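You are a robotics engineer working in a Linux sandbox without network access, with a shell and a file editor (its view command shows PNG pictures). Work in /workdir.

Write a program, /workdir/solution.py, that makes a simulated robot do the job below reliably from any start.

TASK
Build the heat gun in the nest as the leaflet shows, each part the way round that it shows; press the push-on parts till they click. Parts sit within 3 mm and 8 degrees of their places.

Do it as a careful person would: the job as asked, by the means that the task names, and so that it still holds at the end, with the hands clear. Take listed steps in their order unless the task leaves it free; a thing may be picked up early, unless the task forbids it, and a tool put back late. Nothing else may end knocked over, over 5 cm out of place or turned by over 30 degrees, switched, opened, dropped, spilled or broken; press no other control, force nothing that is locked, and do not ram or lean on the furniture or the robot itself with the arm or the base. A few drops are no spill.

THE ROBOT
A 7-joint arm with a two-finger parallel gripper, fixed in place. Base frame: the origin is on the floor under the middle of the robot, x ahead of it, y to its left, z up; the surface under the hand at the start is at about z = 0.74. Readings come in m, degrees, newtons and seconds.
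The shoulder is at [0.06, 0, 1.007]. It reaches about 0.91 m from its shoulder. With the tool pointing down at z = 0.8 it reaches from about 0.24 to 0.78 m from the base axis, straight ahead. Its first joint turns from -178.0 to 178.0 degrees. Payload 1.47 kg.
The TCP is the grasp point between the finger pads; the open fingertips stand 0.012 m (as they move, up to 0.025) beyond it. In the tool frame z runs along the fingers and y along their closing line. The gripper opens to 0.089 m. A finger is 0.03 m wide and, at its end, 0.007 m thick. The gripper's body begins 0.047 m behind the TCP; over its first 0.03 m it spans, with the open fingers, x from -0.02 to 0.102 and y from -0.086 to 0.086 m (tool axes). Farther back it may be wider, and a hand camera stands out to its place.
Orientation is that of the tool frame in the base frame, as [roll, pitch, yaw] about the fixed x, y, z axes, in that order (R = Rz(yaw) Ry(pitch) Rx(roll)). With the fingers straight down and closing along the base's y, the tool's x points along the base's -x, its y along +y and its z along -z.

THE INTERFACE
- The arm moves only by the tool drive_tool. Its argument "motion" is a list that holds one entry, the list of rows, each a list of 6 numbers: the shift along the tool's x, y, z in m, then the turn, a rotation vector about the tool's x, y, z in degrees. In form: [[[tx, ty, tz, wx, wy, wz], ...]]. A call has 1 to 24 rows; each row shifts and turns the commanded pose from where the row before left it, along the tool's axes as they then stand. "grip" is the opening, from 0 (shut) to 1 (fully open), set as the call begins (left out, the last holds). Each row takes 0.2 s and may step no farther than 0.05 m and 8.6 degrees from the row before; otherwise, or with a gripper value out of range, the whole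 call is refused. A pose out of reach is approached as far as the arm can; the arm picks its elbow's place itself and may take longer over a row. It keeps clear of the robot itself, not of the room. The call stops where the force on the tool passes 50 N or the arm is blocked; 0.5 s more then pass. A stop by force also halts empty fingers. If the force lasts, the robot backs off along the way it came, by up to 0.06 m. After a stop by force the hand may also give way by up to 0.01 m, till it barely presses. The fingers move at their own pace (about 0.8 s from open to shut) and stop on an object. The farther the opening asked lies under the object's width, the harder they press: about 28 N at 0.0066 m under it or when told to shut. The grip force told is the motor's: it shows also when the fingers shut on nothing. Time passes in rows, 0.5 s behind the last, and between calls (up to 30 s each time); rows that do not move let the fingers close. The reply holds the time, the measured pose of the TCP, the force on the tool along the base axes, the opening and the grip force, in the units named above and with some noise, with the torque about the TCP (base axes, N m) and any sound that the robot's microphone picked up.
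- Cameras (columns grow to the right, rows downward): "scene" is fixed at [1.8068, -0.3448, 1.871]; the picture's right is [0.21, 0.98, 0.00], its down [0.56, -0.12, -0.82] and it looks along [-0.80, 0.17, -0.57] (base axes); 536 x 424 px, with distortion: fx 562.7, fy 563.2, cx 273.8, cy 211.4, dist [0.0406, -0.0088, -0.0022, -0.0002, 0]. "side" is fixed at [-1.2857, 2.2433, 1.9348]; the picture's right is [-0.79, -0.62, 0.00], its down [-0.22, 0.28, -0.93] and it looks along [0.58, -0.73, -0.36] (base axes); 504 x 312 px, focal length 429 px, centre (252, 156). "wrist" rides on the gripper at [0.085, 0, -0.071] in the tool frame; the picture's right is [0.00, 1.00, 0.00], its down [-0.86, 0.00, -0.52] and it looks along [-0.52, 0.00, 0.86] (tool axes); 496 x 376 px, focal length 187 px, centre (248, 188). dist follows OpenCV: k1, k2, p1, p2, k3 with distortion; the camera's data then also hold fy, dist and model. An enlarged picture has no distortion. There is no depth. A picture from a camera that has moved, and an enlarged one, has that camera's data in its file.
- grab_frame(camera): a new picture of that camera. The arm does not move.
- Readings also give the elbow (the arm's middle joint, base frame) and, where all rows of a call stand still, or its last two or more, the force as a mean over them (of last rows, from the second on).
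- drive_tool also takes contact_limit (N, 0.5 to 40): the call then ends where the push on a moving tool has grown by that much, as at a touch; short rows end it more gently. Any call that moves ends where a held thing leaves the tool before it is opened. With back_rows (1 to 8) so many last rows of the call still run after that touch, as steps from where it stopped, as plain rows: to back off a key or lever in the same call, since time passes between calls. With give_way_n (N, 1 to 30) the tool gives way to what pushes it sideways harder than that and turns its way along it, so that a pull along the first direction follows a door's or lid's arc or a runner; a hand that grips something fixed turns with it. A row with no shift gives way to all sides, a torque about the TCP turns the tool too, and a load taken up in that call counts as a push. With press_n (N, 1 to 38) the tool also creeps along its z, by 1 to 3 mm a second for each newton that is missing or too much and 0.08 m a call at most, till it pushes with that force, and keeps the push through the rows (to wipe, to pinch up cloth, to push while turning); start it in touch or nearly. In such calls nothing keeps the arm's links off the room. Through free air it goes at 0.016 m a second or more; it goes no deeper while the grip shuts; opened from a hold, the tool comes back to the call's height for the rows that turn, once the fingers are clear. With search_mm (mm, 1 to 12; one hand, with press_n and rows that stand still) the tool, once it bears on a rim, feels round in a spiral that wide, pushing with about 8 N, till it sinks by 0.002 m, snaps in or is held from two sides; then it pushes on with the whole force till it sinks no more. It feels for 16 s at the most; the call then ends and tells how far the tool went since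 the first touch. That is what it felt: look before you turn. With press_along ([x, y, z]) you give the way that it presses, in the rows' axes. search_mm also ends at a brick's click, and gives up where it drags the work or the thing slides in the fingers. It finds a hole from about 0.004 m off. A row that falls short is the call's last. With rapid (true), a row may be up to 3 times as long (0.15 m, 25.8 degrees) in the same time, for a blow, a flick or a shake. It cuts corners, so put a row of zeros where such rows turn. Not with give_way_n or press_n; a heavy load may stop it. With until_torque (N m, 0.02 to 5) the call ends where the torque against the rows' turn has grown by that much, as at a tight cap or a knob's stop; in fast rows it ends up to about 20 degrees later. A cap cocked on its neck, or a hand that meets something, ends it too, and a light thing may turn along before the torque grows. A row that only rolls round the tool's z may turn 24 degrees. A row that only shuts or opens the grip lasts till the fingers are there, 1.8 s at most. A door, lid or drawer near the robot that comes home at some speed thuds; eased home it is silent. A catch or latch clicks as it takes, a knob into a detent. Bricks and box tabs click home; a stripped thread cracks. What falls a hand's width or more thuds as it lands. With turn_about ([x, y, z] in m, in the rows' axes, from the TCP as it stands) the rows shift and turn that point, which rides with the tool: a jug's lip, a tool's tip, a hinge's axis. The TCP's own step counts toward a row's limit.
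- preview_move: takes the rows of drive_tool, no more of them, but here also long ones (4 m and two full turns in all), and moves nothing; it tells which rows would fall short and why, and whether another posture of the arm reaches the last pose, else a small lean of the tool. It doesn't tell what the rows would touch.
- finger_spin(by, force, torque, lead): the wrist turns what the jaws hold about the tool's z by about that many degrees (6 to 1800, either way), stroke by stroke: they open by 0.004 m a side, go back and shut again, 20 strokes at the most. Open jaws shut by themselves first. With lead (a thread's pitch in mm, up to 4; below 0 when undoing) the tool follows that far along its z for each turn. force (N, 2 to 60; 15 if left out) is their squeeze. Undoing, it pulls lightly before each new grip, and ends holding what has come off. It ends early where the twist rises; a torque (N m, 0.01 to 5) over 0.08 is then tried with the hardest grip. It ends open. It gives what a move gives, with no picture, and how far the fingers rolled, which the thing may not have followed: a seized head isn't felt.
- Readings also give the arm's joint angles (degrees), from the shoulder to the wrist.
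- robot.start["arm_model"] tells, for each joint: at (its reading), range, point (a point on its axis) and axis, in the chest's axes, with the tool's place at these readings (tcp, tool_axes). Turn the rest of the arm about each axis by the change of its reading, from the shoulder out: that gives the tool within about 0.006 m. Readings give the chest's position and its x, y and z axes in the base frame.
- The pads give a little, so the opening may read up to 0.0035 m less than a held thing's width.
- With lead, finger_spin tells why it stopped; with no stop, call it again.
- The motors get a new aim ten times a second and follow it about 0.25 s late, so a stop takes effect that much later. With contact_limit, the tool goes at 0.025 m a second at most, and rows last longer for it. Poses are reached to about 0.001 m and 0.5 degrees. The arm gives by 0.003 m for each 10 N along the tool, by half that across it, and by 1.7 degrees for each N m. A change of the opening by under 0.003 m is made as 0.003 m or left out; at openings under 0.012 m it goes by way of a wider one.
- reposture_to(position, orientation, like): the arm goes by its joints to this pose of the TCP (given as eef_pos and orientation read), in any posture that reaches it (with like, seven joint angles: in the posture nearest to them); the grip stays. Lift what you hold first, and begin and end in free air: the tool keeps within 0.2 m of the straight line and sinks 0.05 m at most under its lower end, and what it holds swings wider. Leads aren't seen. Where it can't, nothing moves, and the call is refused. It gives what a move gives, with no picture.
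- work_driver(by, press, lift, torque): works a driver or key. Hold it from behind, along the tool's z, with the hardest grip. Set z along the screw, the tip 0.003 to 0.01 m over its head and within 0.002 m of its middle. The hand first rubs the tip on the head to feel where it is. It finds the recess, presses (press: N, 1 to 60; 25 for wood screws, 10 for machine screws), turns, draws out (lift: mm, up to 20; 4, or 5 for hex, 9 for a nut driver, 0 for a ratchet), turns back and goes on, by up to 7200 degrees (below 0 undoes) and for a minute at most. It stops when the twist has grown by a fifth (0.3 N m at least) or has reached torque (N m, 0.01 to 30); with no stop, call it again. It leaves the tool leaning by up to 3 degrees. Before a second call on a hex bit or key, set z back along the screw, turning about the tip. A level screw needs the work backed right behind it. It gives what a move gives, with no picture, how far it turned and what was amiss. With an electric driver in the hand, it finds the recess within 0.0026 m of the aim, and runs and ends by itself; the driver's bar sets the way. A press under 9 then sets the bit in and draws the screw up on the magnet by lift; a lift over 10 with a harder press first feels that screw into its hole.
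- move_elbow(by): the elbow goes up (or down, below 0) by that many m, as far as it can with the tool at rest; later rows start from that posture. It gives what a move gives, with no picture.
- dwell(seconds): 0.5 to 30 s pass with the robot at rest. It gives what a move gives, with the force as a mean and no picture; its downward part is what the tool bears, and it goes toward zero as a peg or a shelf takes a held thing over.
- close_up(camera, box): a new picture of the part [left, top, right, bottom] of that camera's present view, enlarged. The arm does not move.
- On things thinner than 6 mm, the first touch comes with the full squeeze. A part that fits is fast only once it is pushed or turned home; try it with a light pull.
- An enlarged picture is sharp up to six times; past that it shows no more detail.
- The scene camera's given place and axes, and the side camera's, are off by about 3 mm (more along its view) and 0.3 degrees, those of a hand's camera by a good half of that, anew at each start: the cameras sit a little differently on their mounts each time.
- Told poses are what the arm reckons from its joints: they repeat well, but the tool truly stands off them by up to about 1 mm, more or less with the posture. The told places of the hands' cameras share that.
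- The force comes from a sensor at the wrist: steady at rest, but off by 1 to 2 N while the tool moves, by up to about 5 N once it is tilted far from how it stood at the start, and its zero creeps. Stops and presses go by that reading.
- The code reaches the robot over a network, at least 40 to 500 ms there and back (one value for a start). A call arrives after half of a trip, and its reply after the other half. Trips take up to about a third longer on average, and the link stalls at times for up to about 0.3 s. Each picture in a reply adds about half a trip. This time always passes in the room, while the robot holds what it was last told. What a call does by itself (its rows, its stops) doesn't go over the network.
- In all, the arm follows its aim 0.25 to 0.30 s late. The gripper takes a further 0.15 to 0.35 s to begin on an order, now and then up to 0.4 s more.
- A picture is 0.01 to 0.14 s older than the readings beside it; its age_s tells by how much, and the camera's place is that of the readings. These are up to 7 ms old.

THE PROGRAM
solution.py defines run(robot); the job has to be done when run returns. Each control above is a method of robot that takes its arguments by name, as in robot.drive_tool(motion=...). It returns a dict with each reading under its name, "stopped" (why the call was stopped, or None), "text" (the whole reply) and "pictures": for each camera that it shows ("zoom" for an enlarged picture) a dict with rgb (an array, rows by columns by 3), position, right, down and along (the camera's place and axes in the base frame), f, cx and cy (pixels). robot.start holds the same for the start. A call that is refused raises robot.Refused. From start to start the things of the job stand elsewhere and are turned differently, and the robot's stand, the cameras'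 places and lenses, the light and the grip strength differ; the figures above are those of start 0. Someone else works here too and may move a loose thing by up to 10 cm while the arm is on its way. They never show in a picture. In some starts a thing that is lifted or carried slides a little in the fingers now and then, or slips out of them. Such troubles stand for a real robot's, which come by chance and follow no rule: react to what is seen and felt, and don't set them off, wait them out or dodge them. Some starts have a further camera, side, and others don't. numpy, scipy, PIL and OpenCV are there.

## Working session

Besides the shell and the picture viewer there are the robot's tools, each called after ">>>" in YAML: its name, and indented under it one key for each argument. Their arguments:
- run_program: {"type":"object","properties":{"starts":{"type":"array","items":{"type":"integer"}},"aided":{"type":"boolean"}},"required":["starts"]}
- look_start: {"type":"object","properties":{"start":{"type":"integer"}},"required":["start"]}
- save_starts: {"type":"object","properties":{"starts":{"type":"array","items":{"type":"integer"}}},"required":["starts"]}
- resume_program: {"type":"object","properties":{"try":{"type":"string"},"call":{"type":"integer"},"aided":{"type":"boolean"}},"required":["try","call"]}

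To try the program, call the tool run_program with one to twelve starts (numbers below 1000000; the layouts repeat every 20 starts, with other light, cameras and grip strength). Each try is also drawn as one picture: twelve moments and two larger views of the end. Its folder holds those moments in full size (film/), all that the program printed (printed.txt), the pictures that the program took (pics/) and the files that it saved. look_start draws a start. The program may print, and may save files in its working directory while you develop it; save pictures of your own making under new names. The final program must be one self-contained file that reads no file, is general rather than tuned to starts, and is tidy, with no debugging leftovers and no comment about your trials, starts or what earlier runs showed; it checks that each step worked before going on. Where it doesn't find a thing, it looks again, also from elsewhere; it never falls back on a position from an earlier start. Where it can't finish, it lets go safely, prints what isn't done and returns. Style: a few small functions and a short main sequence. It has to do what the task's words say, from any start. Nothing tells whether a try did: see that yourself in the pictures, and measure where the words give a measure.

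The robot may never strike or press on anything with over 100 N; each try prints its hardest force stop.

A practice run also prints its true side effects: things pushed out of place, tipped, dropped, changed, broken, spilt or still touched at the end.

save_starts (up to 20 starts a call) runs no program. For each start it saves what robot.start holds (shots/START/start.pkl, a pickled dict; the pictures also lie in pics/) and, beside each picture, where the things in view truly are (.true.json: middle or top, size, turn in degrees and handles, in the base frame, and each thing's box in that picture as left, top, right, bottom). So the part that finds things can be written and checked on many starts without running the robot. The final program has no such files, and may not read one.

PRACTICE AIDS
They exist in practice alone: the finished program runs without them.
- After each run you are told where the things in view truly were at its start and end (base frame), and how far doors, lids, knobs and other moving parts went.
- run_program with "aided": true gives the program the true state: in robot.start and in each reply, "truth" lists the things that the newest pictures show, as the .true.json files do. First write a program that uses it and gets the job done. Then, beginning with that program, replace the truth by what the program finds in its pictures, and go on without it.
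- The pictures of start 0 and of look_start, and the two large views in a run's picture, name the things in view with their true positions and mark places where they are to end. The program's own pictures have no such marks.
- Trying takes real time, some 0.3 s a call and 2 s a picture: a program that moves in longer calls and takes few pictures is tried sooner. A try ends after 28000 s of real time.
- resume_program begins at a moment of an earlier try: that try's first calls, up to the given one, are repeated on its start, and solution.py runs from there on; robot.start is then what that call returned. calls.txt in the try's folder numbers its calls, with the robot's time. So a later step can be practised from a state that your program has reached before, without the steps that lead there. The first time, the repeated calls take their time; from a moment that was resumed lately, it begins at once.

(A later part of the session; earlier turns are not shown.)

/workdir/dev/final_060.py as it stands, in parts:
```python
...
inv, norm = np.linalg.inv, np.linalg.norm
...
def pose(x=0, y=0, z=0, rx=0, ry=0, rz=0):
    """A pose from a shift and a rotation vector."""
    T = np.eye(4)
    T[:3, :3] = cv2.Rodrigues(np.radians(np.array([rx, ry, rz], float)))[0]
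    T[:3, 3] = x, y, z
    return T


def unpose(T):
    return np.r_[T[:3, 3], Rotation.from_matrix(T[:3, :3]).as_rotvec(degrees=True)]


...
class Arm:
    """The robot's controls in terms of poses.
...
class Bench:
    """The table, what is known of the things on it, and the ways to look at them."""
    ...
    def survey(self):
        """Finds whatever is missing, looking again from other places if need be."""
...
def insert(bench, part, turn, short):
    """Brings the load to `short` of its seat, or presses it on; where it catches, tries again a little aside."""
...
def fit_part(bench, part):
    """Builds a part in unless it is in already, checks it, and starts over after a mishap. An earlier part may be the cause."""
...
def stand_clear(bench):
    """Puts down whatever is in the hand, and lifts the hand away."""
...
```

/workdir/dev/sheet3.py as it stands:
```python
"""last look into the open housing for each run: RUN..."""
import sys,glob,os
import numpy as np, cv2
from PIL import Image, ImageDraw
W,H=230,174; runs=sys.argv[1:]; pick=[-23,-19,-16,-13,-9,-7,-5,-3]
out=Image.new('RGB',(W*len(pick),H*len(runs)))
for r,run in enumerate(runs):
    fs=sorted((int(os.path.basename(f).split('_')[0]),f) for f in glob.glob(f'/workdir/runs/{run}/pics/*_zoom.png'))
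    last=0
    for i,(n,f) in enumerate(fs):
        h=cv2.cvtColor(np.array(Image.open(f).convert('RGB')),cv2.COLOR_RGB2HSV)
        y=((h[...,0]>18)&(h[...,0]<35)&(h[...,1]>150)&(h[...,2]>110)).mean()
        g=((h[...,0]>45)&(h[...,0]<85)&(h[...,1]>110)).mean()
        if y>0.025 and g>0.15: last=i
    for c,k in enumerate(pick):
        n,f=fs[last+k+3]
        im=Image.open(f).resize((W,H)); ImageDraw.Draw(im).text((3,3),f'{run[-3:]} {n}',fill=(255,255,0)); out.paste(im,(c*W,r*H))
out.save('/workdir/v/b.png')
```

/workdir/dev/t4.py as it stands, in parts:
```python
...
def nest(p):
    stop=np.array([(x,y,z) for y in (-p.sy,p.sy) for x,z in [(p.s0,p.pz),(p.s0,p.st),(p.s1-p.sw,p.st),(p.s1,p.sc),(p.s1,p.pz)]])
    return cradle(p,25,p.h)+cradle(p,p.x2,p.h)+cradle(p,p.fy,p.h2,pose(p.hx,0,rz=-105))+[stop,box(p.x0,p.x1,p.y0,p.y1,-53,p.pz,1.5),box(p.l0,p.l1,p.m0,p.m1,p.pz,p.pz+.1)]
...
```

>>> run_program:
  starts: [111,114,124,125,126,131,133,134]

```text
start 111: the program ran to its end; ended at 1668 s after 758 calls; force stops 0; side effects: none; picture: runs/060_start111/film.png
truly, at the start (base frame, m): lower housing half middle [0.417, -0.012, 0.758], turned -90.0 degrees; air grille middle [0.665, -0.21, 0.774], turned 19.0 degrees; vane ring middle [0.678, -0.252, 0.774], turned 16.0 degrees; heater cartridge middle [0.722, -0.173, 0.772], turned 12.0 degrees; fan motor middle [0.477, -0.26, 0.767], turned -18.0 degrees; ceramic cutout middle [0.318, 0.435, 0.754], turned 72.0 degrees; trigger switch middle [0.406, 0.397, 0.754], turned 154.0 degrees; speed board middle [0.67, 0.247, 0.754], turned 53.0 degrees; block capacitor middle [0.422, 0.656, 0.754], turned -156.0 degrees; mains inlet middle [0.446, 0.603, 0.755], turned 53.0 degrees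; trigger middle [0.461, 0.465, 0.751], turned 117.0 degrees; fan wheel middle [0.422, -0.193, 0.748], turned 176.0 degrees; upper housing half middle [0.618, 0.513, 0.759], turned 77.0 degrees; heat shield middle [0.644, -0.146, 0.778], turned -72.0 degrees; grip pad middle [0.66, -0.024, 0.745], turned -8.0 degrees
truly, at the end (base frame, m): lower housing half middle [0.494, 0.204, 0.783], turned -90.0 degrees; trigger middle [0.493, 0.203, 0.793], turned -102.0 degrees; upper housing half middle [0.494, 0.204, 0.813], turned -90.0 degrees; heat shield middle [0.564, 0.102, 0.793], turned 65.0 degrees; spot nozzle middle [0.563, 0.049, 0.792], turned -1.0 degrees; grip pad middle [0.477, 0.226, 0.819], turned 90.0 degrees; heat knob middle [0.565, 0.223, 0.83], turned -143.0 degrees; leaflet middle [0.852, 0.153, 0.873], turned -79.0 degrees

start 114: the program ran to its end; ended at 1359 s after 707 calls; force stops 0; side effects: none; picture: runs/060_start114/film.png
truly, at the start (base frame, m): lower housing half middle [0.582, -0.239, 0.758], turned 1.0 degrees; heater cartridge middle [0.668, -0.445, 0.772], turned 14.0 degrees; fan motor middle [0.416, -0.304, 0.767], turned 49.0 degrees; ceramic cutout middle [0.425, 0.132, 0.754], turned -63.0 degrees; trigger switch middle [0.437, 0.34, 0.754], turned -7.0 degrees; speed board middle [0.675, 0.006, 0.754], turned 178.0 degrees; block capacitor middle [0.339, -0.164, 0.754], turned 129.0 degrees; mains inlet middle [0.537, 0.133, 0.755], turned -129.0 degrees; trigger middle [0.627, 0.139, 0.751], turned -24.0 degrees; fan wheel middle [0.464, -0.507, 0.748], turned -169.0 degrees; upper housing half middle [0.588, 0.33, 0.759], turned -172.0 degrees; heat shield middle [0.589, -0.42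, 0.778], turned -70.0 degrees; spot nozzle middle [0.456, -0.413, 0.755], turned -75.0 degrees; grip pad middle [0.397, -0.413, 0.745], turned 5.0 degrees
truly, at the end (base frame, m): lower housing half middle [0.494, -0.046, 0.783], turned -90.0 degrees; fan motor middle [0.565, -0.015, 0.793], turned 0.0 degrees; ceramic cutout middle [0.523, -0.037, 0.792], turned -105.0 degrees; trigger switch middle [0.5, -0.022, 0.792], turned 74.0 degrees; speed board middle [0.463, -0.02, 0.792], turned -105.0 degrees; block capacitor middle [0.434, -0.012, 0.792], turned 75.0 degrees; mains inlet middle [0.413, -0.006, 0.793], turned -105.0 degrees; trigger middle [0.493, -0.047, 0.793], turned -103.0 degrees; fan wheel middle [0.565, 0.009, 0.793], turned 180.0 degrees; upper housing half middle [0.494, -0.046, 0.813], turned -90.0 degrees; heat shield middle [0.564, -0.149, 0.793], turned 38.0 degrees; spot nozzle middle [0.564, -0.201, 0.792], turned -1.0 degrees; grip pad middle [0.477, -0.024, 0.819], turned 90.0 degrees; heat knob middle [0.565, -0.027, 0.83], turned 127.0 degrees; leaflet middle [0.857, 0.014, 0.873], turned -100.0 degrees

start 124: the program ran to its end; ended at 1824 s after 726 calls; force stops 0; side effects: none; picture: runs/060_start124/film.png
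truly, at the start (base frame, m): lower housing half middle [0.386, -0.117, 0.758], turned -82.0 degrees; air grille middle [0.586, -0.314, 0.774], turned -16.0 degrees; vane ring middle [0.573, -0.356, 0.774], turned -19.0 degrees; heater cartridge middle [0.654, -0.318, 0.772], turned -23.0 degrees; fan motor middle [0.557, -0.164, 0.767], turned 13.0 degrees; ceramic cutout middle [0.608, 0.223, 0.754], turned -21.0 degrees; trigger switch middle [0.419, 0.266, 0.754], turned -111.0 degrees; speed board middle [0.369, 0.393, 0.754], turned 36.0 degrees; block capacitor middle [0.304, 0.382, 0.754], turned 77.0 degrees; mains inlet middle [0.671, 0.065, 0.755], turned 12.0 degrees; trigger middle [0.272, 0.079, 0.751], turned -138.0 degrees; fan wheel middle [0.562, -0.091, 0.748], turned 94.0 degrees; upper housing half middle [0.528, 0.417, 0.759], turned 171.0 degrees; heat shield middle [0.606, -0.25, 0.778], turned -107.0 degrees; grip pad middle [0.366, -0.292, 0.745], turned -57.0 degrees
truly, at the end (base frame, m): lower housing half middle [0.444, 0.105, 0.783], turned -90.0 degrees; air grille middle [0.515, 0.193, 0.793], turned -178.0 degrees; heater cartridge middle [0.514, 0.023, 0.794], turned 172.0 degrees; trigger middle [0.442, 0.104, 0.793], turned -102.0 degrees; upper housing half middle [0.444, 0.105, 0.813], turned -90.0 degrees; heat shield middle [0.514, 0.002, 0.793], turned 95.0 degrees; spot nozzle middle [0.514, -0.05, 0.792], turned 0.0 degrees; grip pad middle [0.426, 0.127, 0.819], turned -90.0 degrees; heat knob middle [0.514, 0.124, 0.83], turned -41.0 degrees; leaflet middle [0.82, 0.115, 0.873], turned -89.0 degrees
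Mishap with the trigger: the trigger is not where it was.

start 125: the program ran to its end; ended at 1740 s after 774 calls; force stops 0; side effects: none; picture: runs/060_start125/film.png
truly, at the start (base frame, m): lower housing half middle [0.456, 0.225, 0.758], turned -45.0 degrees; air grille middle [0.699, 0.168, 0.774], turned 45.0 degrees; vane ring middle [0.729, 0.136, 0.774], turned 42.0 degrees; heater cartridge middle [0.735, 0.225, 0.772], turned 38.0 degrees; fan motor middle [0.58, 0.45, 0.767], turned 173.0 degrees; ceramic cutout middle [0.209, 0.572, 0.754], turned 36.0 degrees; trigger switch middle [0.112, 0.462, 0.754], turned 113.0 degrees; speed board middle [0.193, 0.489, 0.754], turned -73.0 degrees; block capacitor middle [0.276, 0.551, 0.754], turned -47.0 degrees; mains inlet middle [0.256, 0.279, 0.755], turned 103.0 degrees; trigger middle [0.153, 0.381, 0.751], turned 156.0 degrees; fan wheel middle [0.841, 0.124, 0.748], turned -6.0 degrees; upper housing half middle [0.126, 0.684, 0.759], turned -54.0 degrees; heat shield middle [0.653, 0.217, 0.778], turned -46.0 degrees; spot nozzle middle [0.766, 0.404, 0.755], turned 145.0 degrees; grip pad middle [0.565, -0.014, 0.745], turned 82.0 degrees
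truly, at the end (base frame, m): lower housing half middle [0.346, 0.424, 0.783], turned -45.0 degrees; air grille middle [0.334, 0.536, 0.793], turned -134.0 degrees; trigger middle [0.345, 0.422, 0.793], turned -56.0 degrees; upper housing half middle [0.346, 0.424, 0.813], turned -45.0 degrees; heat shield middle [0.468, 0.401, 0.793], turned 96.0 degrees; spot nozzle middle [0.505, 0.364, 0.792], turned 45.0 degrees; grip pad middle [0.318, 0.427, 0.819], turned 135.0 degrees; heat knob middle [0.382, 0.487, 0.83], turned -92.0 degrees; leaflet middle [0.592, 0.675, 0.873], turned -52.0 degrees
Mishap with the lower half: the lower half has left the fingers.
Mishap with the lower half: the lower half is not where it was.
Mishap with the fan wheel: the fan wheel has left the fingers.

start 126: the program ran to its end; ended at 1493 s after 700 calls; force stops 0; side effects: none; picture: runs/060_start126/film.png
truly, at the start (base frame, m): lower housing half middle [0.432, -0.264, 0.758], turned -90.0 degrees; air grille middle [0.602, -0.417, 0.774], turned -7.0 degrees; vane ring middle [0.595, -0.46, 0.774], turned -11.0 degrees; heater cartridge middle [0.67, -0.411, 0.772], turned -14.0 degrees; fan motor middle [0.385, -0.399, 0.767], turned 14.0 degrees; ceramic cutout middle [0.332, 0.237, 0.754], turned 76.0 degrees; trigger switch middle [0.489, 0.13, 0.754], turned 32.0 degrees; speed board middle [0.456, 0.19, 0.754], turned 149.0 degrees; block capacitor middle [0.529, 0.113, 0.754], turned 104.0 degrees; mains inlet middle [0.662, 0.035, 0.755], turned -26.0 degrees; fan wheel middle [0.645, -0.569, 0.748], turned 159.0 degrees; upper housing half middle [0.661, 0.314, 0.759], turned -43.0 degrees; heat shield middle [0.613, -0.351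, 0.778], turned -98.0 degrees; spot nozzle middle [0.469, -0.603, 0.755], turned -140.0 degrees; grip pad middle [0.478, -0.442, 0.745], turned -91.0 degrees; heat knob middle [0.337, -0.075, 0.747], turned 131.0 degrees
truly, at the end (base frame, m): lower housing half middle [0.495, -0.046, 0.783], turned -90.0 degrees; trigger middle [0.494, -0.046, 0.793], turned -104.0 degrees; upper housing half middle [0.495, -0.046, 0.813], turned -90.0 degrees; heat shield middle [0.565, -0.148, 0.793], turned 116.0 degrees; spot nozzle middle [0.564, -0.202, 0.792], turned -1.0 degrees; grip pad middle [0.478, -0.023, 0.819], turned -90.0 degrees; heat knob middle [0.566, -0.026, 0.83], turned 143.0 degrees; leaflet middle [0.861, -0.078, 0.873], turned -80.0 degrees; parts rest middle [0.633, -0.407, 0.751], turned -99.0 degrees

start 131: the program ran to its end; ended at 1423 s after 679 calls; force stops 0; side effects: none; picture: runs/060_start131/film.png
truly, at the start (base frame, m): lower housing half middle [0.417, -0.012, 0.758], turned -90.0 degrees; air grille middle [0.665, -0.21, 0.774], turned 19.0 degrees; vane ring middle [0.678, -0.252, 0.774], turned 16.0 degrees; heater cartridge middle [0.722, -0.173, 0.772], turned 12.0 degrees; fan motor middle [0.477, -0.26, 0.767], turned -18.0 degrees; ceramic cutout middle [0.318, 0.435, 0.754], turned 72.0 degrees; trigger switch middle [0.406, 0.397, 0.754], turned 154.0 degrees; speed board middle [0.67, 0.247, 0.754], turned 53.0 degrees; block capacitor middle [0.422, 0.656, 0.754], turned -156.0 degrees; mains inlet middle [0.446, 0.604, 0.755], turned 53.0 degrees; trigger middle [0.461, 0.465, 0.751], turned 117.0 degrees; fan wheel middle [0.422, -0.193, 0.748], turned 176.0 degrees; upper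 housing half middle [0.618, 0.513, 0.759], turned 77.0 degrees; heat shield middle [0.644, -0.146, 0.778], turned -72.0 degrees; spot nozzle middle [0.431, -0.351, 0.755], turned -82.0 degrees; grip pad middle [0.66, -0.024, 0.745], turned -8.0 degrees
truly, at the end (base frame, m): lower housing half middle [0.495, 0.204, 0.783], turned -90.0 degrees; air grille middle [0.564, 0.292, 0.793], turned 0.0 degrees; mains inlet middle [0.413, 0.243, 0.793], turned -105.0 degrees; trigger middle [0.493, 0.203, 0.793], turned -103.0 degrees; upper housing half middle [0.495, 0.204, 0.813], turned -90.0 degrees; heat shield middle [0.565, 0.102, 0.793], turned 34.0 degrees; spot nozzle middle [0.565, 0.049, 0.792], turned 0.0 degrees; grip pad middle [0.477, 0.226, 0.819], turned 90.0 degrees; heat knob middle [0.565, 0.224, 0.83], turned -156.0 degrees; leaflet middle [0.852, 0.153, 0.873], turned -79.0 degrees

start 133: the program ran to its end; ended at 1755 s after 758 calls; force stops 0; side effects: none; picture: runs/060_start133/film.png
truly, at the start (base frame, m): lower housing half middle [0.441, -0.157, 0.758], turned -86.0 degrees; air grille middle [0.658, -0.349, 0.774], turned -4.0 degrees; vane ring middle [0.654, -0.392, 0.774], turned -7.0 degrees; heater cartridge middle [0.725, -0.338, 0.772], turned -11.0 degrees; fan motor middle [0.415, -0.45, 0.767], turned 169.0 degrees; ceramic cutout middle [0.369, 0.243, 0.754], turned -55.0 degrees; trigger switch middle [0.48, 0.225, 0.754], turned -125.0 degrees; speed board middle [0.509, 0.287, 0.754], turned -75.0 degrees; block capacitor middle [0.524, 0.356, 0.754], turned 115.0 degrees; mains inlet middle [0.438, 0.476, 0.755], turned -36.0 degrees; trigger middle [0.316, 0.142, 0.751],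 turned -66.0 degrees; fan wheel middle [0.518, -0.329, 0.748], turned 0.0 degrees; upper housing half middle [0.687, 0.431, 0.759], turned 83.0 degrees; heat shield middle [0.664, -0.282, 0.778], turned -95.0 degrees; spot nozzle middle [0.655, -0.149, 0.755], turned 120.0 degrees; grip pad middle [0.422, -0.312, 0.745], turned 3.0 degrees
truly, at the end (base frame, m): lower housing half middle [0.494, 0.054, 0.783], turned -90.0 degrees; trigger middle [0.493, 0.053, 0.793], turned -102.0 degrees; upper housing half middle [0.494, 0.054, 0.813], turned -90.0 degrees; heat shield middle [0.564, -0.048, 0.793], turned 69.0 degrees; spot nozzle middle [0.564, -0.101, 0.792], turned 0.0 degrees; grip pad middle [0.477, 0.076, 0.819], turned 90.0 degrees; heat knob middle [0.565, 0.074, 0.83], turned -167.0 degrees; leaflet middle [0.85, 0.05, 0.873], turned -98.0 degrees
Mishap with the knob: the knob is not where it was.

start 134: the program ran to its end; ended at 1895 s after 778 calls; force stops 0; side effects: none; picture: runs/060_start134/film.png
truly, at the start (base frame, m): lower housing half middle [0.582, -0.239, 0.758], turned 1.0 degrees; air grille middle [0.611, -0.483, 0.774], turned 21.0 degrees; vane ring middle [0.626, -0.525, 0.774], turned 18.0 degrees; heater cartridge middle [0.668, -0.445, 0.772], turned 14.0 degrees; fan motor middle [0.416, -0.304, 0.767], turned 49.0 degrees; ceramic cutout middle [0.425, 0.132, 0.754], turned -63.0 degrees; trigger switch middle [0.437, 0.34, 0.754], turned -7.0 degrees; speed board middle [0.675, 0.006, 0.754], turned 178.0 degrees; block capacitor middle [0.339, -0.164, 0.754], turned 129.0 degrees; mains inlet middle [0.537, 0.133, 0.755], turned -129.0 degrees; trigger middle [0.627, 0.139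, 0.751], turned -24.0 degrees; fan wheel middle [0.464, -0.507, 0.748], turned -169.0 degrees; upper housing half middle [0.588, 0.33, 0.759], turned -172.0 degrees; heat shield middle [0.589, -0.42, 0.778], turned -70.0 degrees; spot nozzle middle [0.456, -0.413, 0.755], turned -75.0 degrees; grip pad middle [0.397, -0.413, 0.745], turned 5.0 degrees
truly, at the end (base frame, m): lower housing half middle [0.494, -0.046, 0.783], turned -90.0 degrees; air grille middle [0.565, 0.042, 0.793], turned -180.0 degrees; vane ring middle [0.566, -0.05, 0.793], turned -180.0 degrees; heater cartridge middle [0.565, -0.128, 0.794], turned 173.0 degrees; fan motor middle [0.565, -0.014, 0.793], turned 0.0 degrees; ceramic cutout middle [0.523, -0.037, 0.792], turned -105.0 degrees; trigger switch middle [0.5, -0.022, 0.792], turned 75.0 degrees; block capacitor middle [0.434, -0.013, 0.792], turned 75.0 degrees; mains inlet middle [0.413, -0.007, 0.793], turned -105.0 degrees; trigger middle [0.493, -0.047, 0.793], turned -102.0 degrees; fan wheel middle [0.565, 0.01, 0.793], turned -180.0 degrees; upper housing half middle [0.494, -0.046, 0.813], turned -90.0 degrees; heat shield middle [0.565, -0.148, 0.793], turned 54.0 degrees; spot nozzle middle [0.565, -0.202, 0.791], turned 0.0 degrees; grip pad middle [0.477, -0.024, 0.819], turned 90.0 degrees; heat knob middle [0.565, -0.026, 0.83], turned 129.0 degrees
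Mishap with the fan wheel: the fan wheel has left the fingers.
```

```bash
cd /workdir; python dev/sheet3.py 060_start111 060_start114 060_start124 060_start125 060_start126 060_start131 060_start133 060_start134
cat > solution.py <<'EOF'
import sys; sys.path.insert(0, '/workdir/dev')
import final_060 as m

def run(robot):
    plain, true_up, grips = m.offsets, m.true_up, []
    def offsets(bench, part):
        if part.name != "fan wheel":
            return plain(bench, part)
        grips.append(1)
        print("wheel grip", len(grips), "t", bench.arm.reply["time"])
        return [m.pose(z=3.2 * (len(grips) == 1)) @ T for T in plain(bench, part)]
    def traced(bench):
        where = lambda: m.unpose(m.inv(bench.nest.pose) @ bench.things["lower half"].pose).round(1)
        print("true_up from", where()); true_up(bench); print("  to", where())
    m.offsets, m.true_up = offsets, traced
    bench = m.Bench(m.Arm(robot))
    bench.survey()
    for part in bench.inner[:5]:
        m.fit_part(bench, part)
    print("done:", [p.name for p in bench.parts if p.done])
    m.stand_clear(bench)
EOF
```

```text
(no output)
```

View /workdir/v/b.png

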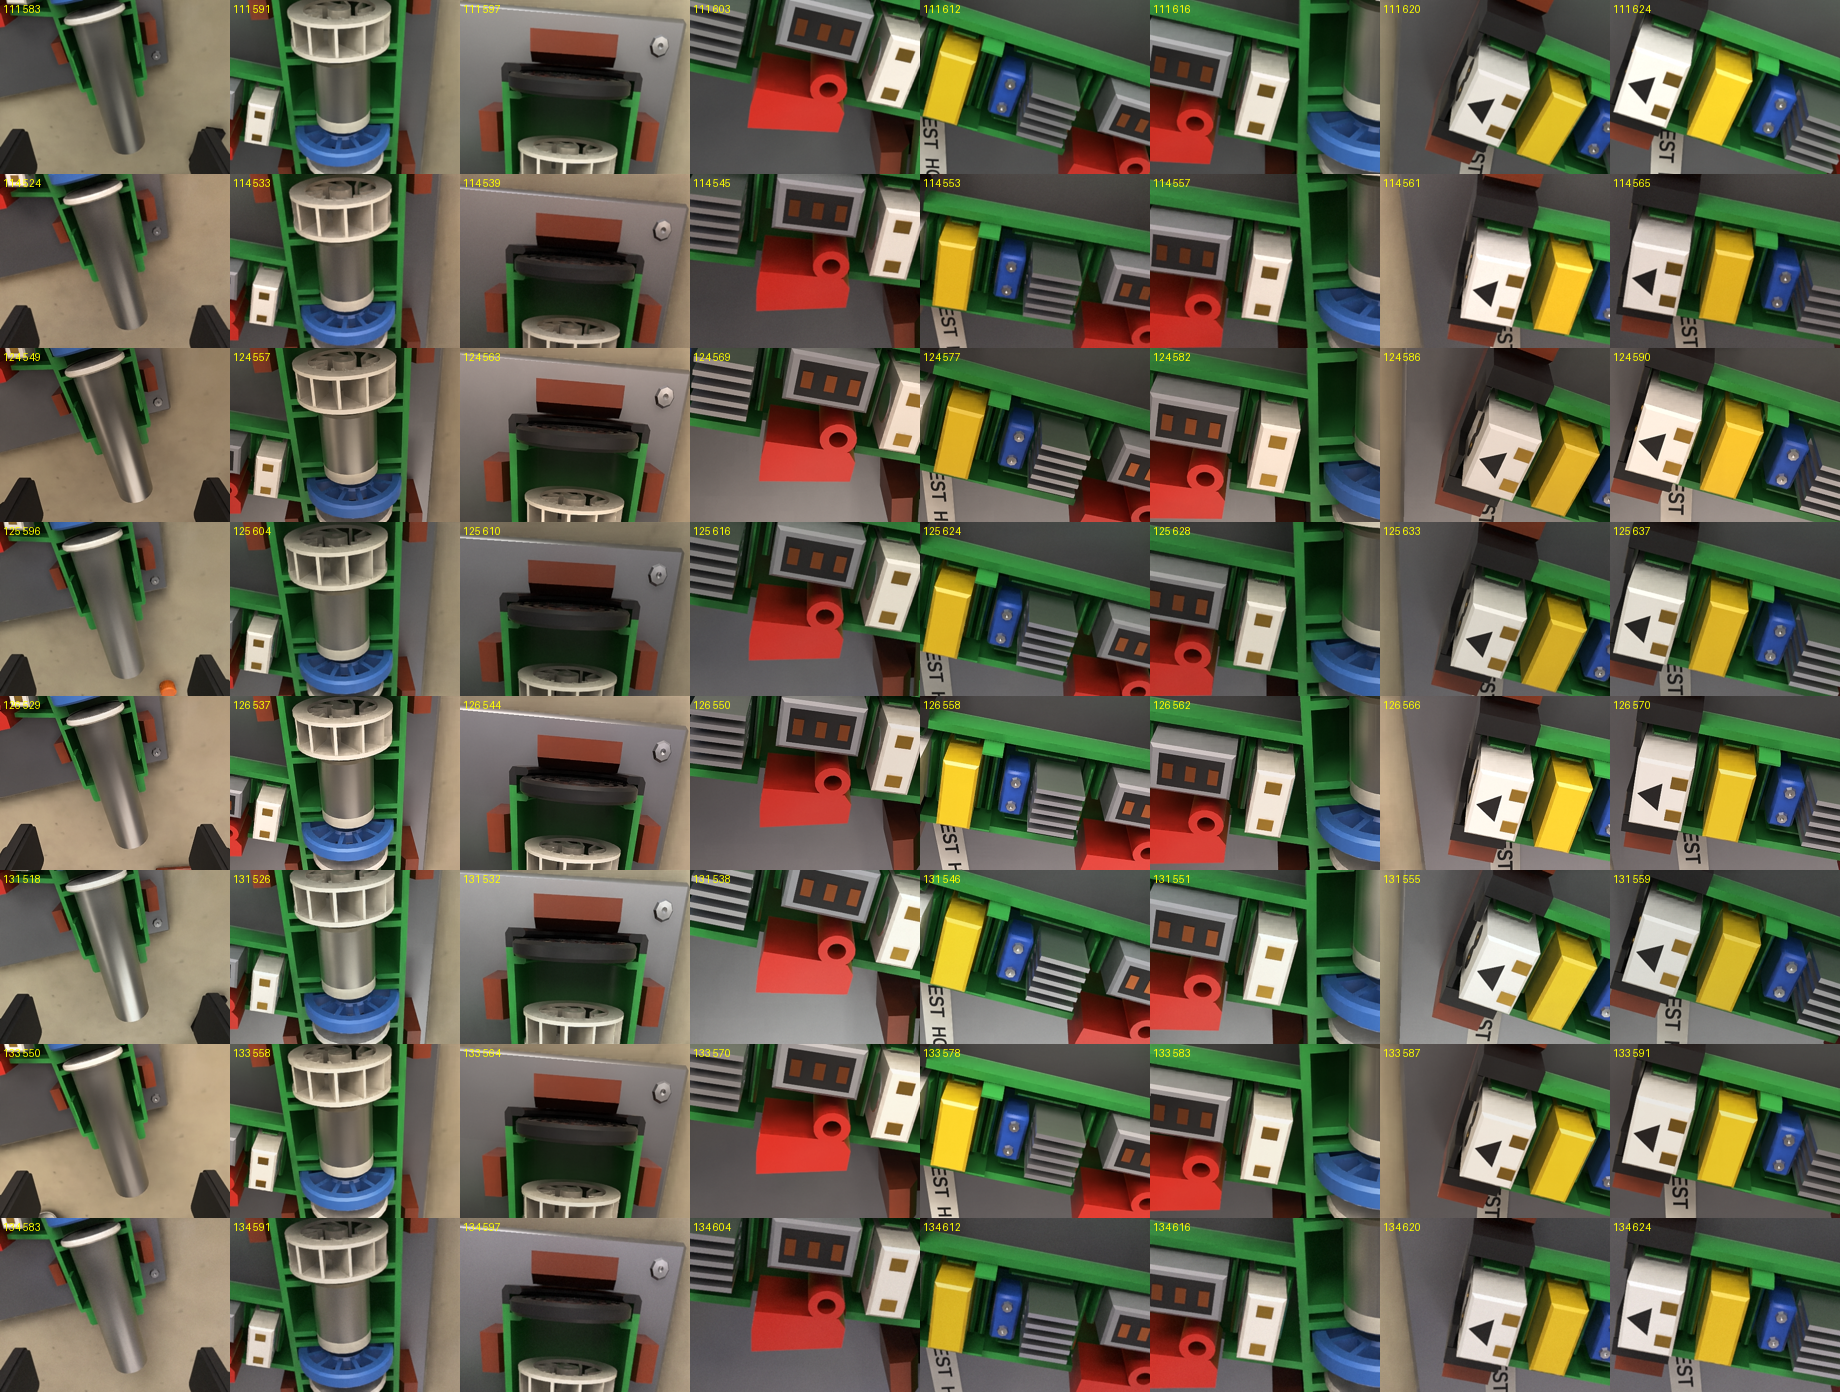

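>>> run_program:
  starts: [114,111,120]
  aided: true

```text
start 114: the program ran to its end; ended at 872 s after 398 calls; force stops 0; side effects: none; picture: runs/061_start114/film.png
truly, at the start (base frame, m): lower housing half middle [0.582, -0.239, 0.758], turned 1.0 degrees; heater cartridge middle [0.668, -0.445, 0.772], turned 14.0 degrees; fan motor middle [0.416, -0.304, 0.767], turned 49.0 degrees; ceramic cutout middle [0.425, 0.132, 0.754], turned -63.0 degrees; trigger switch middle [0.437, 0.34, 0.754], turned -7.0 degrees; speed board middle [0.675, 0.006, 0.754], turned 178.0 degrees; block capacitor middle [0.339, -0.164, 0.754], turned 129.0 degrees; mains inlet middle [0.537, 0.133, 0.755], turned -129.0 degrees; trigger middle [0.627, 0.139, 0.751], turned -24.0 degrees; fan wheel middle [0.464, -0.507, 0.748], turned -169.0 degrees; upper housing half middle [0.588, 0.33, 0.759], turned -172.0 degrees; heat shield middle [0.589, -0.42, 0.778], turned -70.0 degrees; spot nozzle middle [0.456, -0.413, 0.755], turned -75.0 degrees; grip pad middle [0.397, -0.413, 0.745], turned 5.0 degrees
truly, at the end (base frame, m): lower housing half middle [0.495, -0.045, 0.783], turned -90.0 degrees; vane ring middle [0.566, -0.049, 0.793], turned 0.0 degrees; heater cartridge middle [0.565, -0.127, 0.793], turned 0.0 degrees; fan motor middle [0.565, -0.014, 0.793], turned 0.0 degrees; ceramic cutout middle [0.425, 0.132, 0.754], turned -63.0 degrees; trigger switch middle [0.437, 0.34, 0.754], turned -7.0 degrees; speed board middle [0.675, 0.006, 0.754], turned 178.0 degrees; block capacitor middle [0.339, -0.164, 0.754], turned 129.0 degrees; mains inlet middle [0.537, 0.133, 0.755], turned -129.0 degrees; trigger middle [0.627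, 0.139, 0.751], turned -24.0 degrees; fan wheel middle [0.565, 0.01, 0.793], turned 0.0 degrees; upper housing half middle [0.588, 0.33, 0.759], turned -172.0 degrees; heat shield middle [0.589, -0.42, 0.778], turned -72.0 degrees; spot nozzle middle [0.456, -0.413, 0.755], turned -75.0 degrees; grip pad middle [0.397, -0.413, 0.745], turned 5.0 degrees; heat knob middle [0.333, -0.462, 0.747], turned 68.0 degrees
true_up from [ 0.  0.  0.  0. -0. -0.]
  to [-0.3  0.2 -0.2 -0.4  0.3  0.1]
true_up from [ 3.3  2.2  0.1 -0.1  0.1 -0.5]
  to [-0.  -0.6 -0.4 -0.4  0.2 -0.2]
wheel grip 1 t 514.9
Mishap with the fan wheel: the wheel does not go on.
true_up from [ 9.2  4.  -0.5 -0.4  0.2 -4.5]
  to [-0.9 -0.  -0.1 -0.4  0.2  0.3]
wheel grip 2 t 779.4
true_up from [ 4.1  1.5  0.1 -0.4  0.2 -1.4]
  to [-1.  -0.3  0.1 -0.3  0.3  0.1]
done: ['lower half', 'heater', 'vane ring', 'motor', 'fan wheel']

start 111: the program ran to its end; ended at 1065 s after 451 calls; force stops 0; side effects: none; picture: runs/061_start111/film.png
truly, at the start (base frame, m): lower housing half middle [0.417, -0.012, 0.758], turned -90.0 degrees; air grille middle [0.665, -0.21, 0.774], turned 19.0 degrees; vane ring middle [0.678, -0.252, 0.774], turned 16.0 degrees; heater cartridge middle [0.722, -0.173, 0.772], turned 12.0 degrees; fan motor middle [0.477, -0.26, 0.767], turned -18.0 degrees; ceramic cutout middle [0.318, 0.435, 0.754], turned 72.0 degrees; trigger switch middle [0.406, 0.397, 0.754], turned 154.0 degrees; speed board middle [0.67, 0.247, 0.754], turned 53.0 degrees; block capacitor middle [0.422, 0.656, 0.754], turned -156.0 degrees; mains inlet middle [0.446, 0.603, 0.755], turned 53.0 degrees; trigger middle [0.461, 0.465, 0.751], turned 117.0 degrees; fan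 wheel middle [0.422, -0.193, 0.748], turned 176.0 degrees; upper housing half middle [0.618, 0.513, 0.759], turned 77.0 degrees; heat shield middle [0.644, -0.146, 0.778], turned -72.0 degrees; grip pad middle [0.66, -0.024, 0.745], turned -8.0 degrees
truly, at the end (base frame, m): lower housing half middle [0.495, 0.205, 0.783], turned -90.0 degrees; air grille middle [0.665, -0.21, 0.774], turned 130.0 degrees; vane ring middle [0.566, 0.2, 0.793], turned 180.0 degrees; heater cartridge middle [0.565, 0.122, 0.794], turned 0.0 degrees; fan motor middle [0.565, 0.236, 0.793], turned 0.0 degrees; ceramic cutout middle [0.318, 0.435, 0.754], turned 72.0 degrees; trigger switch middle [0.406, 0.397, 0.754], turned 154.0 degrees; speed board middle [0.67, 0.247, 0.754], turned 53.0 degrees; block capacitor middle [0.422, 0.656, 0.754], turned -156.0 degrees; mains inlet middle [0.446, 0.603, 0.755], turned 53.0 degrees; trigger middle [0.461, 0.465, 0.751], turned 117.0 degrees; fan wheel middle [0.565, 0.26, 0.793], turned 180.0 degrees; upper housing half middle [0.618, 0.513, 0.759], turned 77.0 degrees; heat shield middle [0.644, -0.146, 0.778], turned -96.0 degrees; grip pad middle [0.66, -0.024, 0.745], turned -8.0 degrees; leaflet middle [0.852, 0.153, 0.873], turned -79.0 degrees
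true_up from [ 0.  0.  0.  0. -0.  0.]
  to [-0.2  0.3  0.5 -0.2  0.3  0.1]
true_up from [ 3.7  0.8  1.   0.3  0.1 -0.1]
  to [ 0.7 -0.1  0.1 -0.2  0.2 -0.2]
wheel grip 1 t 675.8
Mishap with the fan wheel: the wheel does not go on.
true_up from [12.3 -3.6  0.3 -0.3  0.3  1.1]
  to [ 0.5 -0.4  0.1 -0.   0.1 -0.1]
wheel grip 2 t 974.7
true_up from [ 0.8 -1.2  0.4 -0.4  0.2  0.1]
  to [ 0.3  0.   0.3 -0.1  0.3 -0.1]
done: ['lower half', 'heater', 'vane ring', 'motor', 'fan wheel']

start 120: the program ran to its end; ended at 787 s after 366 calls; force stops 0; side effects: none; picture: runs/061_start120/film.png
truly, at the start (base frame, m): lower housing half middle [0.522, -0.114, 0.758], turned 105.0 degrees; air grille middle [0.54, -0.386, 0.774], turned 5.0 degrees; vane ring middle [0.543, -0.43, 0.774], turned 2.0 degrees; heater cartridge middle [0.605, -0.365, 0.772], turned -2.0 degrees; fan motor middle [0.318, -0.278, 0.767], turned 133.0 degrees; ceramic cutout middle [0.484, 0.225, 0.754], turned 78.0 degrees; trigger switch middle [0.373, 0.495, 0.754], turned -2.0 degrees; speed board middle [0.299, 0.216, 0.754], turned 143.0 degrees; block capacitor middle [0.276, 0.432, 0.754], turned -7.0 degrees; mains inlet middle [0.441, 0.203, 0.755], turned 95.0 degrees; trigger middle [0.284, 0.05, 0.751], turned 57.0 degrees; fan wheel middle [0.318, -0.189, 0.748], turned -149.0 degrees; upper housing half middle [0.538, 0.389, 0.759], turned 109.0 degrees; heat shield middle [0.536, -0.319, 0.778], turned -86.0 degrees; spot nozzle middle [0.446, -0.515, 0.755], turned -49.0 degrees; grip pad middle [0.399, -0.366, 0.745], turned -49.0 degrees
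truly, at the end (base frame, m): lower housing half middle [0.445, 0.055, 0.783], turned -90.0 degrees; air grille middle [0.54, -0.386, 0.774], turned 127.0 degrees; vane ring middle [0.516, 0.051, 0.793], turned -180.0 degrees; heater cartridge middle [0.515, -0.027, 0.793], turned 0.0 degrees; fan motor middle [0.515, 0.086, 0.793], turned 0.0 degrees; ceramic cutout middle [0.484, 0.225, 0.754], turned 78.0 degrees; trigger switch middle [0.373, 0.495, 0.754], turned -2.0 degrees; speed board middle [0.299, 0.216, 0.754], turned 143.0 degrees; block capacitor middle [0.276, 0.432, 0.754], turned -7.0 degrees; mains inlet middle [0.441, 0.203, 0.755], turned 95.0 degrees; trigger middle [0.284, 0.05, 0.751], turned 57.0 degrees; fan wheel middle [0.515, 0.11, 0.793], turned -180.0 degrees; upper housing half middle [0.538, 0.389, 0.759], turned 109.0 degrees; heat shield middle [0.536, -0.319, 0.778], turned -104.0 degrees; spot nozzle middle [0.446, -0.515, 0.755], turned -49.0 degrees; grip pad middle [0.399, -0.366, 0.745], turned -49.0 degrees
true_up from [ 0.  0. -0.  0. -0.  0.]
  to [-0.  -0.   0.3  0.2 -0.2 -0. ]
Mishap with the heater: the heater has left the fingers.
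wheel grip 1 t 617.5
true_up from [ 6.6  2.8  1.6 -0.2 -0.1 -2.3]
  to [-0.3 -0.5  0.5  0.3 -0.3  0.1]
done: ['lower half', 'heater', 'vane ring', 'motor', 'fan wheel']
```

```bash
cd /workdir; cp dev/final_060.py solution.py; cat src/*.py | cmp - solution.py && echo "single file in place"; python -m py_compile solution.py; head -22 solution.py; grep -n -i "open(\|workdir\|truth\|pickle\|imread\|sys\.\|debug\|trial\|start [0-9]" solution.py; grep -n "print(" solution.py
```

```text
single file in place
"""Builds the heat gun in its nest, step by step as the leaflet shows.

Things are found by fitting solid models to the edges in the wrist camera's pictures.
Lengths are in mm and angles in degrees; poses are 4x4 matrices in the base frame.
"""
from collections import namedtuple
from contextlib import suppress
from functools import lru_cache
from itertools import islice, product

import cv2
import numpy as np
from scipy.optimize import linear_sum_assignment
from scipy.spatial import ConvexHull
from scipy.spatial.transform import Rotation

inv, norm = np.linalg.inv, np.linalg.norm
X, Y, Z = np.eye(3)


# ---------------------------------------------------------------- geometry

1682:            print(f"Mishap with the {part.name}: {mishap}.")
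1707:        print(f"Stopped: {reason}. Not fitted:", ", ".join(part.name for part in bench.parts if not part.done))
```

>>> run_program:
  starts: [127,128,129,130,135,142]

```text
start 127: the program ran to its end; ended at 3145 s after 995 calls; force stops 0; side effects: none; picture: runs/062_start127/film.png
truly, at the start (base frame, m): lower housing half middle [0.415, -0.279, 0.758], turned -86.0 degrees; air grille middle [0.624, -0.487, 0.774], turned -8.0 degrees; vane ring middle [0.617, -0.53, 0.774], turned -11.0 degrees; heater cartridge middle [0.692, -0.481, 0.772], turned -15.0 degrees; fan motor middle [0.6, -0.212, 0.767], turned -28.0 degrees; ceramic cutout middle [0.34, 0.017, 0.754], turned -11.0 degrees; trigger switch middle [0.697, 0.182, 0.754], turned -53.0 degrees; speed board middle [0.506, 0.104, 0.754], turned -177.0 degrees; block capacitor middle [0.424, 0.121, 0.754], turned -12.0 degrees; mains inlet middle [0.605, 0.172, 0.755], turned 1.0 degrees; trigger middle [0.68, 0.076, 0.751], turned 169.0 degrees; fan wheel middle [0.583, -0.289, 0.748], turned -73.0 degrees; upper housing half middle [0.505, 0.387, 0.759], turned -115.0 degrees; heat shield middle [0.635, -0.421, 0.778], turned -99.0 degrees; spot nozzle middle [0.682, -0.278, 0.755], turned 95.0 degrees; grip pad middle [0.325, -0.468, 0.745], turned 47.0 degrees
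truly, at the end (base frame, m): lower housing half middle [0.495, -0.045, 0.783], turned -90.0 degrees; air grille middle [0.564, 0.043, 0.793], turned -179.0 degrees; upper housing half middle [0.495, -0.045, 0.813], turned -90.0 degrees; heat shield middle [0.565, -0.147, 0.793], turned 15.0 degrees; spot nozzle middle [0.683, -0.278, 0.755], turned 95.0 degrees; grip pad middle [0.325, -0.468, 0.745], turned 47.0 degrees; heat knob middle [0.547, -0.434, 0.747], turned -68.0 degrees; parts rest middle [0.655, -0.477, 0.751], turned -100.0 degrees; leaflet middle [0.851, -0.131, 0.873], turned -92.0 degrees
Mishap with the heater: the fingers met something.
Mishap with the nozzle: the heater is not where it was.
Stopped: the heater is not to be found. Not fitted: nozzle, knob, grip pad

start 128: the program ran to its end; ended at 1758 s after 755 calls; force stops 0; side effects: none; picture: runs/062_start128/film.png
truly, at the start (base frame, m): lower housing half middle [0.367, -0.052, 0.758], turned -89.0 degrees; air grille middle [0.545, -0.232, 0.774], turned 10.0 degrees; vane ring middle [0.552, -0.275, 0.774], turned 7.0 degrees; heater cartridge middle [0.608, -0.205, 0.772], turned 3.0 degrees; fan motor middle [0.283, 0.084, 0.767], turned -104.0 degrees; ceramic cutout middle [0.425, 0.31, 0.754], turned 80.0 degrees; trigger switch middle [0.285, 0.222, 0.754], turned 89.0 degrees; speed board middle [0.601, 0.309, 0.754], turned 78.0 degrees; block capacitor middle [0.281, 0.17, 0.754], turned 129.0 degrees; mains inlet middle [0.298, 0.509, 0.755], turned 135.0 degrees; trigger middle [0.308, 0.297, 0.751], turned -97.0 degrees; fan wheel middle [0.342, -0.387, 0.748], turned 133.0 degrees; upper housing half middle [0.481, 0.45, 0.759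], turned -81.0 degrees; heat shield middle [0.536, -0.165, 0.778], turned -81.0 degrees; spot nozzle middle [0.551, -0.029, 0.755], turned 75.0 degrees; grip pad middle [0.303, -0.212, 0.745], turned 15.0 degrees
truly, at the end (base frame, m): lower housing half middle [0.444, 0.154, 0.783], turned -90.0 degrees; trigger middle [0.443, 0.153, 0.793], turned -102.0 degrees; upper housing half middle [0.444, 0.154, 0.813], turned -90.0 degrees; heat shield middle [0.514, 0.051, 0.793], turned 67.0 degrees; spot nozzle middle [0.514, -0.001, 0.792], turned 0.0 degrees; grip pad middle [0.427, 0.176, 0.819], turned 90.0 degrees; heat knob middle [0.515, 0.173, 0.83], turned -150.0 degrees; leaflet middle [0.748, 0.21, 0.873], turned -93.0 degrees; parts rest middle [0.571, -0.213, 0.751], turned -82.0 degrees
Mishap with the knob: the knob has left the fingers.

start 129: the program ran to its end; ended at 2230 s after 882 calls; force stops 0; side effects: none; picture: runs/062_start129/film.png
truly, at the start (base frame, m): lower housing half middle [0.387, -0.228, 0.758], turned -91.0 degrees; air grille middle [0.563, -0.403, 0.774], turned -2.0 degrees; vane ring middle [0.561, -0.447, 0.774], turned -5.0 degrees; heater cartridge middle [0.63, -0.39, 0.772], turned -9.0 degrees; fan motor middle [0.531, -0.215, 0.767], turned -126.0 degrees; ceramic cutout middle [0.39, 0.162, 0.754], turned 6.0 degrees; trigger switch middle [0.624, 0.004, 0.754], turned 144.0 degrees; speed board middle [0.291, 0.342, 0.754], turned 4.0 degrees; block capacitor middle [0.537, 0.131, 0.754], turned -170.0 degrees; mains inlet middle [0.442, 0.152, 0.755], turned 52.0 degrees; trigger middle [0.262, 0.094, 0.751], turned 98.0 degrees; fan wheel middle [0.622, -0.137,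 0.748], turned 67.0 degrees; upper housing half middle [0.546, 0.346, 0.759], turned 73.0 degrees; heat shield middle [0.567, -0.336, 0.778], turned -93.0 degrees; spot nozzle middle [0.386, -0.444, 0.755], turned -162.0 degrees; grip pad middle [0.573, -0.562, 0.745], turned -56.0 degrees
truly, at the end (base frame, m): lower housing half middle [0.445, 0.005, 0.783], turned -90.0 degrees; air grille middle [0.516, 0.093, 0.793], turned -178.0 degrees; vane ring middle [0.516, 0.001, 0.793], turned 180.0 degrees; heater cartridge middle [0.516, -0.076, 0.794], turned 177.0 degrees; fan motor middle [0.515, 0.037, 0.793], turned 0.0 degrees; ceramic cutout middle [0.474, 0.015, 0.792], turned -105.0 degrees; trigger switch middle [0.451, 0.029, 0.792], turned -105.0 degrees; speed board middle [0.413, 0.031, 0.792], turned -106.0 degrees; block capacitor middle [0.384, 0.038, 0.792], turned -105.0 degrees; mains inlet middle [0.363, 0.044, 0.793], turned -105.0 degrees; trigger middle [0.443, 0.004, 0.793], turned -104.0 degrees; fan wheel middle [0.515, 0.061, 0.793], turned -180.0 degrees; upper housing half middle [0.445, 0.005, 0.813], turned -90.0 degrees; heat shield middle [0.516, -0.097, 0.793], turned 151.0 degrees; spot nozzle middle [0.516, -0.15, 0.793], turned 0.0 degrees; grip pad middle [0.427, 0.027, 0.819], turned 90.0 degrees
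Mishap with the heater: the motor is not where it was.
Mishap with the fan wheel: the fan wheel has left the fingers.
Mishap with the fan wheel: the fan wheel has left the fingers.
Mishap with the inlet: the inlet has left the fingers.

start 130: the program ran to its end; ended at 1680 s after 687 calls; force stops 0; side effects: none; picture: runs/062_start130/film.png
truly, at the start (base frame, m): lower housing half middle [0.47, -0.177, 0.758], turned -88.0 degrees; air grille middle [0.641, -0.378, 0.774], turned 3.0 degrees; vane ring middle [0.642, -0.421, 0.774], turned 0.0 degrees; heater cartridge middle [0.706, -0.358, 0.772], turned -3.0 degrees; fan motor middle [0.671, -0.125, 0.767], turned -3.0 degrees; ceramic cutout middle [0.598, 0.241, 0.754], turned 66.0 degrees; trigger switch middle [0.427, 0.289, 0.754], turned -99.0 degrees; speed board middle [0.375, -0.025, 0.754], turned -137.0 degrees; block capacitor middle [0.74, 0.047, 0.754], turned 176.0 degrees; mains inlet middle [0.516, 0.25, 0.755], turned 106.0 degrees; trigger middle [0.678, 0.26, 0.751], turned -61.0 degrees; fan wheel middle [0.801, -0.269, 0.748], turned 178.0 degrees; upper housing half middle [0.656, 0.437, 0.759], turned 165.0 degrees; heat shield middle [0.639, -0.311, 0.778], turned -88.0 degrees; spot nozzle middle [0.49, -0.441, 0.755], turned 156.0 degrees; grip pad middle [0.379, -0.349, 0.745], turned -129.0 degrees
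truly, at the end (base frame, m): lower housing half middle [0.545, 0.055, 0.783], turned -90.0 degrees; trigger middle [0.543, 0.054, 0.793], turned -101.0 degrees; upper housing half middle [0.545, 0.055, 0.813], turned -90.0 degrees; heat shield middle [0.615, -0.047, 0.793], turned 99.0 degrees; spot nozzle middle [0.616, -0.1, 0.792], turned 0.0 degrees; grip pad middle [0.527, 0.077, 0.819], turned -90.0 degrees; heat knob middle [0.615, 0.074, 0.83], turned 26.0 degrees; leaflet middle [0.917, 0.023, 0.873], turned -95.0 degrees

start 135: the program ran to its end; ended at 1644 s after 808 calls; force stops 0; side effects: none; picture: runs/062_start135/film.png
truly, at the start (base frame, m): lower housing half middle [0.37, -0.13, 0.758], turned -93.0 degrees; air grille middle [0.555, -0.334, 0.774], turned 12.0 degrees; vane ring middle [0.563, -0.377, 0.774], turned 9.0 degrees; heater cartridge middle [0.617, -0.304, 0.772], turned 5.0 degrees; fan motor middle [0.343, -0.266, 0.767], turned -7.0 degrees; ceramic cutout middle [0.599, 0.228, 0.754], turned 179.0 degrees; trigger switch middle [0.33, 0.31, 0.754], turned -125.0 degrees; speed board middle [0.475, 0.606, 0.754], turned 124.0 degrees; block capacitor middle [0.27, 0.413, 0.754], turned -151.0 degrees; mains inlet middle [0.377, 0.391, 0.755], turned 164.0 degrees; trigger middle [0.42, 0.518, 0.751], turned -115.0 degrees; fan wheel middle [0.611, 0.082, 0.748], turned 76.0 degrees; upper housing half middle [0.595, 0.421, 0.759], turned 86.0 degrees; heat shield middle [0.542, -0.268, 0.778], turned -79.0 degrees; spot nozzle middle [0.651, -0.136, 0.755], turned 109.0 degrees; grip pad middle [0.436, -0.367, 0.745], turned -111.0 degrees
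truly, at the end (base frame, m): lower housing half middle [0.443, 0.105, 0.783], turned -90.0 degrees; air grille middle [0.515, 0.193, 0.793], turned -179.0 degrees; heater cartridge middle [0.514, 0.024, 0.794], turned 8.0 degrees; speed board middle [0.411, 0.13, 0.792], turned -105.0 degrees; block capacitor middle [0.383, 0.138, 0.792], turned 75.0 degrees; trigger middle [0.442, 0.104, 0.793], turned -101.0 degrees; fan wheel middle [0.514, 0.161, 0.793], turned 0.0 degrees; upper housing half middle [0.443, 0.105, 0.813], turned -90.0 degrees; heat shield middle [0.514, 0.003, 0.793], turned 84.0 degrees; spot nozzle middle [0.514, -0.051, 0.793], turned 0.0 degrees; grip pad middle [0.426, 0.127, 0.819], turned -90.0 degrees; heat knob middle [0.514, 0.124, 0.83], turned 20.0 degrees; leaflet middle [0.821, 0.081, 0.873], turned -93.0 degrees
Mishap with the inlet: the inlet is not where it was.

start 142: the program ran to its end; ended at 1617 s after 691 calls; force stops 0; side effects: none; picture: runs/062_start142/film.png
truly, at the start (base frame, m): lower housing half middle [0.448, 0.148, 0.758], turned -52.0 degrees; air grille middle [0.738, 0.126, 0.774], turned 42.0 degrees; vane ring middle [0.766, 0.093, 0.774], turned 39.0 degrees; heater cartridge middle [0.778, 0.182, 0.772], turned 35.0 degrees; fan motor middle [0.648, -0.076, 0.767], turned 134.0 degrees; ceramic cutout middle [0.195, 0.253, 0.754], turned -149.0 degrees; trigger switch middle [0.146, 0.287, 0.754], turned 171.0 degrees; speed board middle [0.064, 0.495, 0.754], turned -160.0 degrees; block capacitor middle [0.138, 0.413, 0.754], turned 83.0 degrees; mains inlet middle [0.337, 0.558, 0.755], turned 140.0 degrees; trigger middle [-0.025, 0.527, 0.751], turned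 13.0 degrees; fan wheel middle [0.747, -0.027, 0.748], turned 98.0 degrees; upper housing half middle [0.215, 0.723, 0.759], turned 69.0 degrees; heat shield middle [0.695, 0.178, 0.778], turned -49.0 degrees; spot nozzle middle [0.588, 0.048, 0.755], turned -43.0 degrees; grip pad middle [0.614, -0.012, 0.745], turned 133.0 degrees
truly, at the end (base frame, m): lower housing half middle [0.345, 0.353, 0.783], turned -45.0 degrees; vane ring middle [0.398, 0.4, 0.793], turned -135.0 degrees; heater cartridge middle [0.453, 0.345, 0.794], turned -141.0 degrees; fan motor middle [0.373, 0.425, 0.793], turned -135.0 degrees; trigger switch middle [0.332, 0.374, 0.792], turned -60.0 degrees; speed board middle [0.304, 0.349, 0.792], turned -60.0 degrees; block capacitor middle [0.279, 0.334, 0.792], turned 120.0 degrees; mains inlet middle [0.26, 0.323, 0.793], turned -60.0 degrees; trigger middle [0.345, 0.351, 0.793], turned -59.0 degrees; fan wheel middle [0.356, 0.442, 0.793], turned 46.0 degrees; upper housing half middle [0.345, 0.353, 0.813], turned -45.0 degrees; heat shield middle [0.468, 0.33, 0.793], turned 156.0 degrees; spot nozzle middle [0.505, 0.293, 0.792], turned 45.0 degrees; grip pad middle [0.317, 0.356, 0.819], turned 135.0 degrees; heat knob middle [0.382, 0.416, 0.83], turned -158.0 degrees; leaflet middle [0.639, 0.567, 0.873], turned -50.0 degrees
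```

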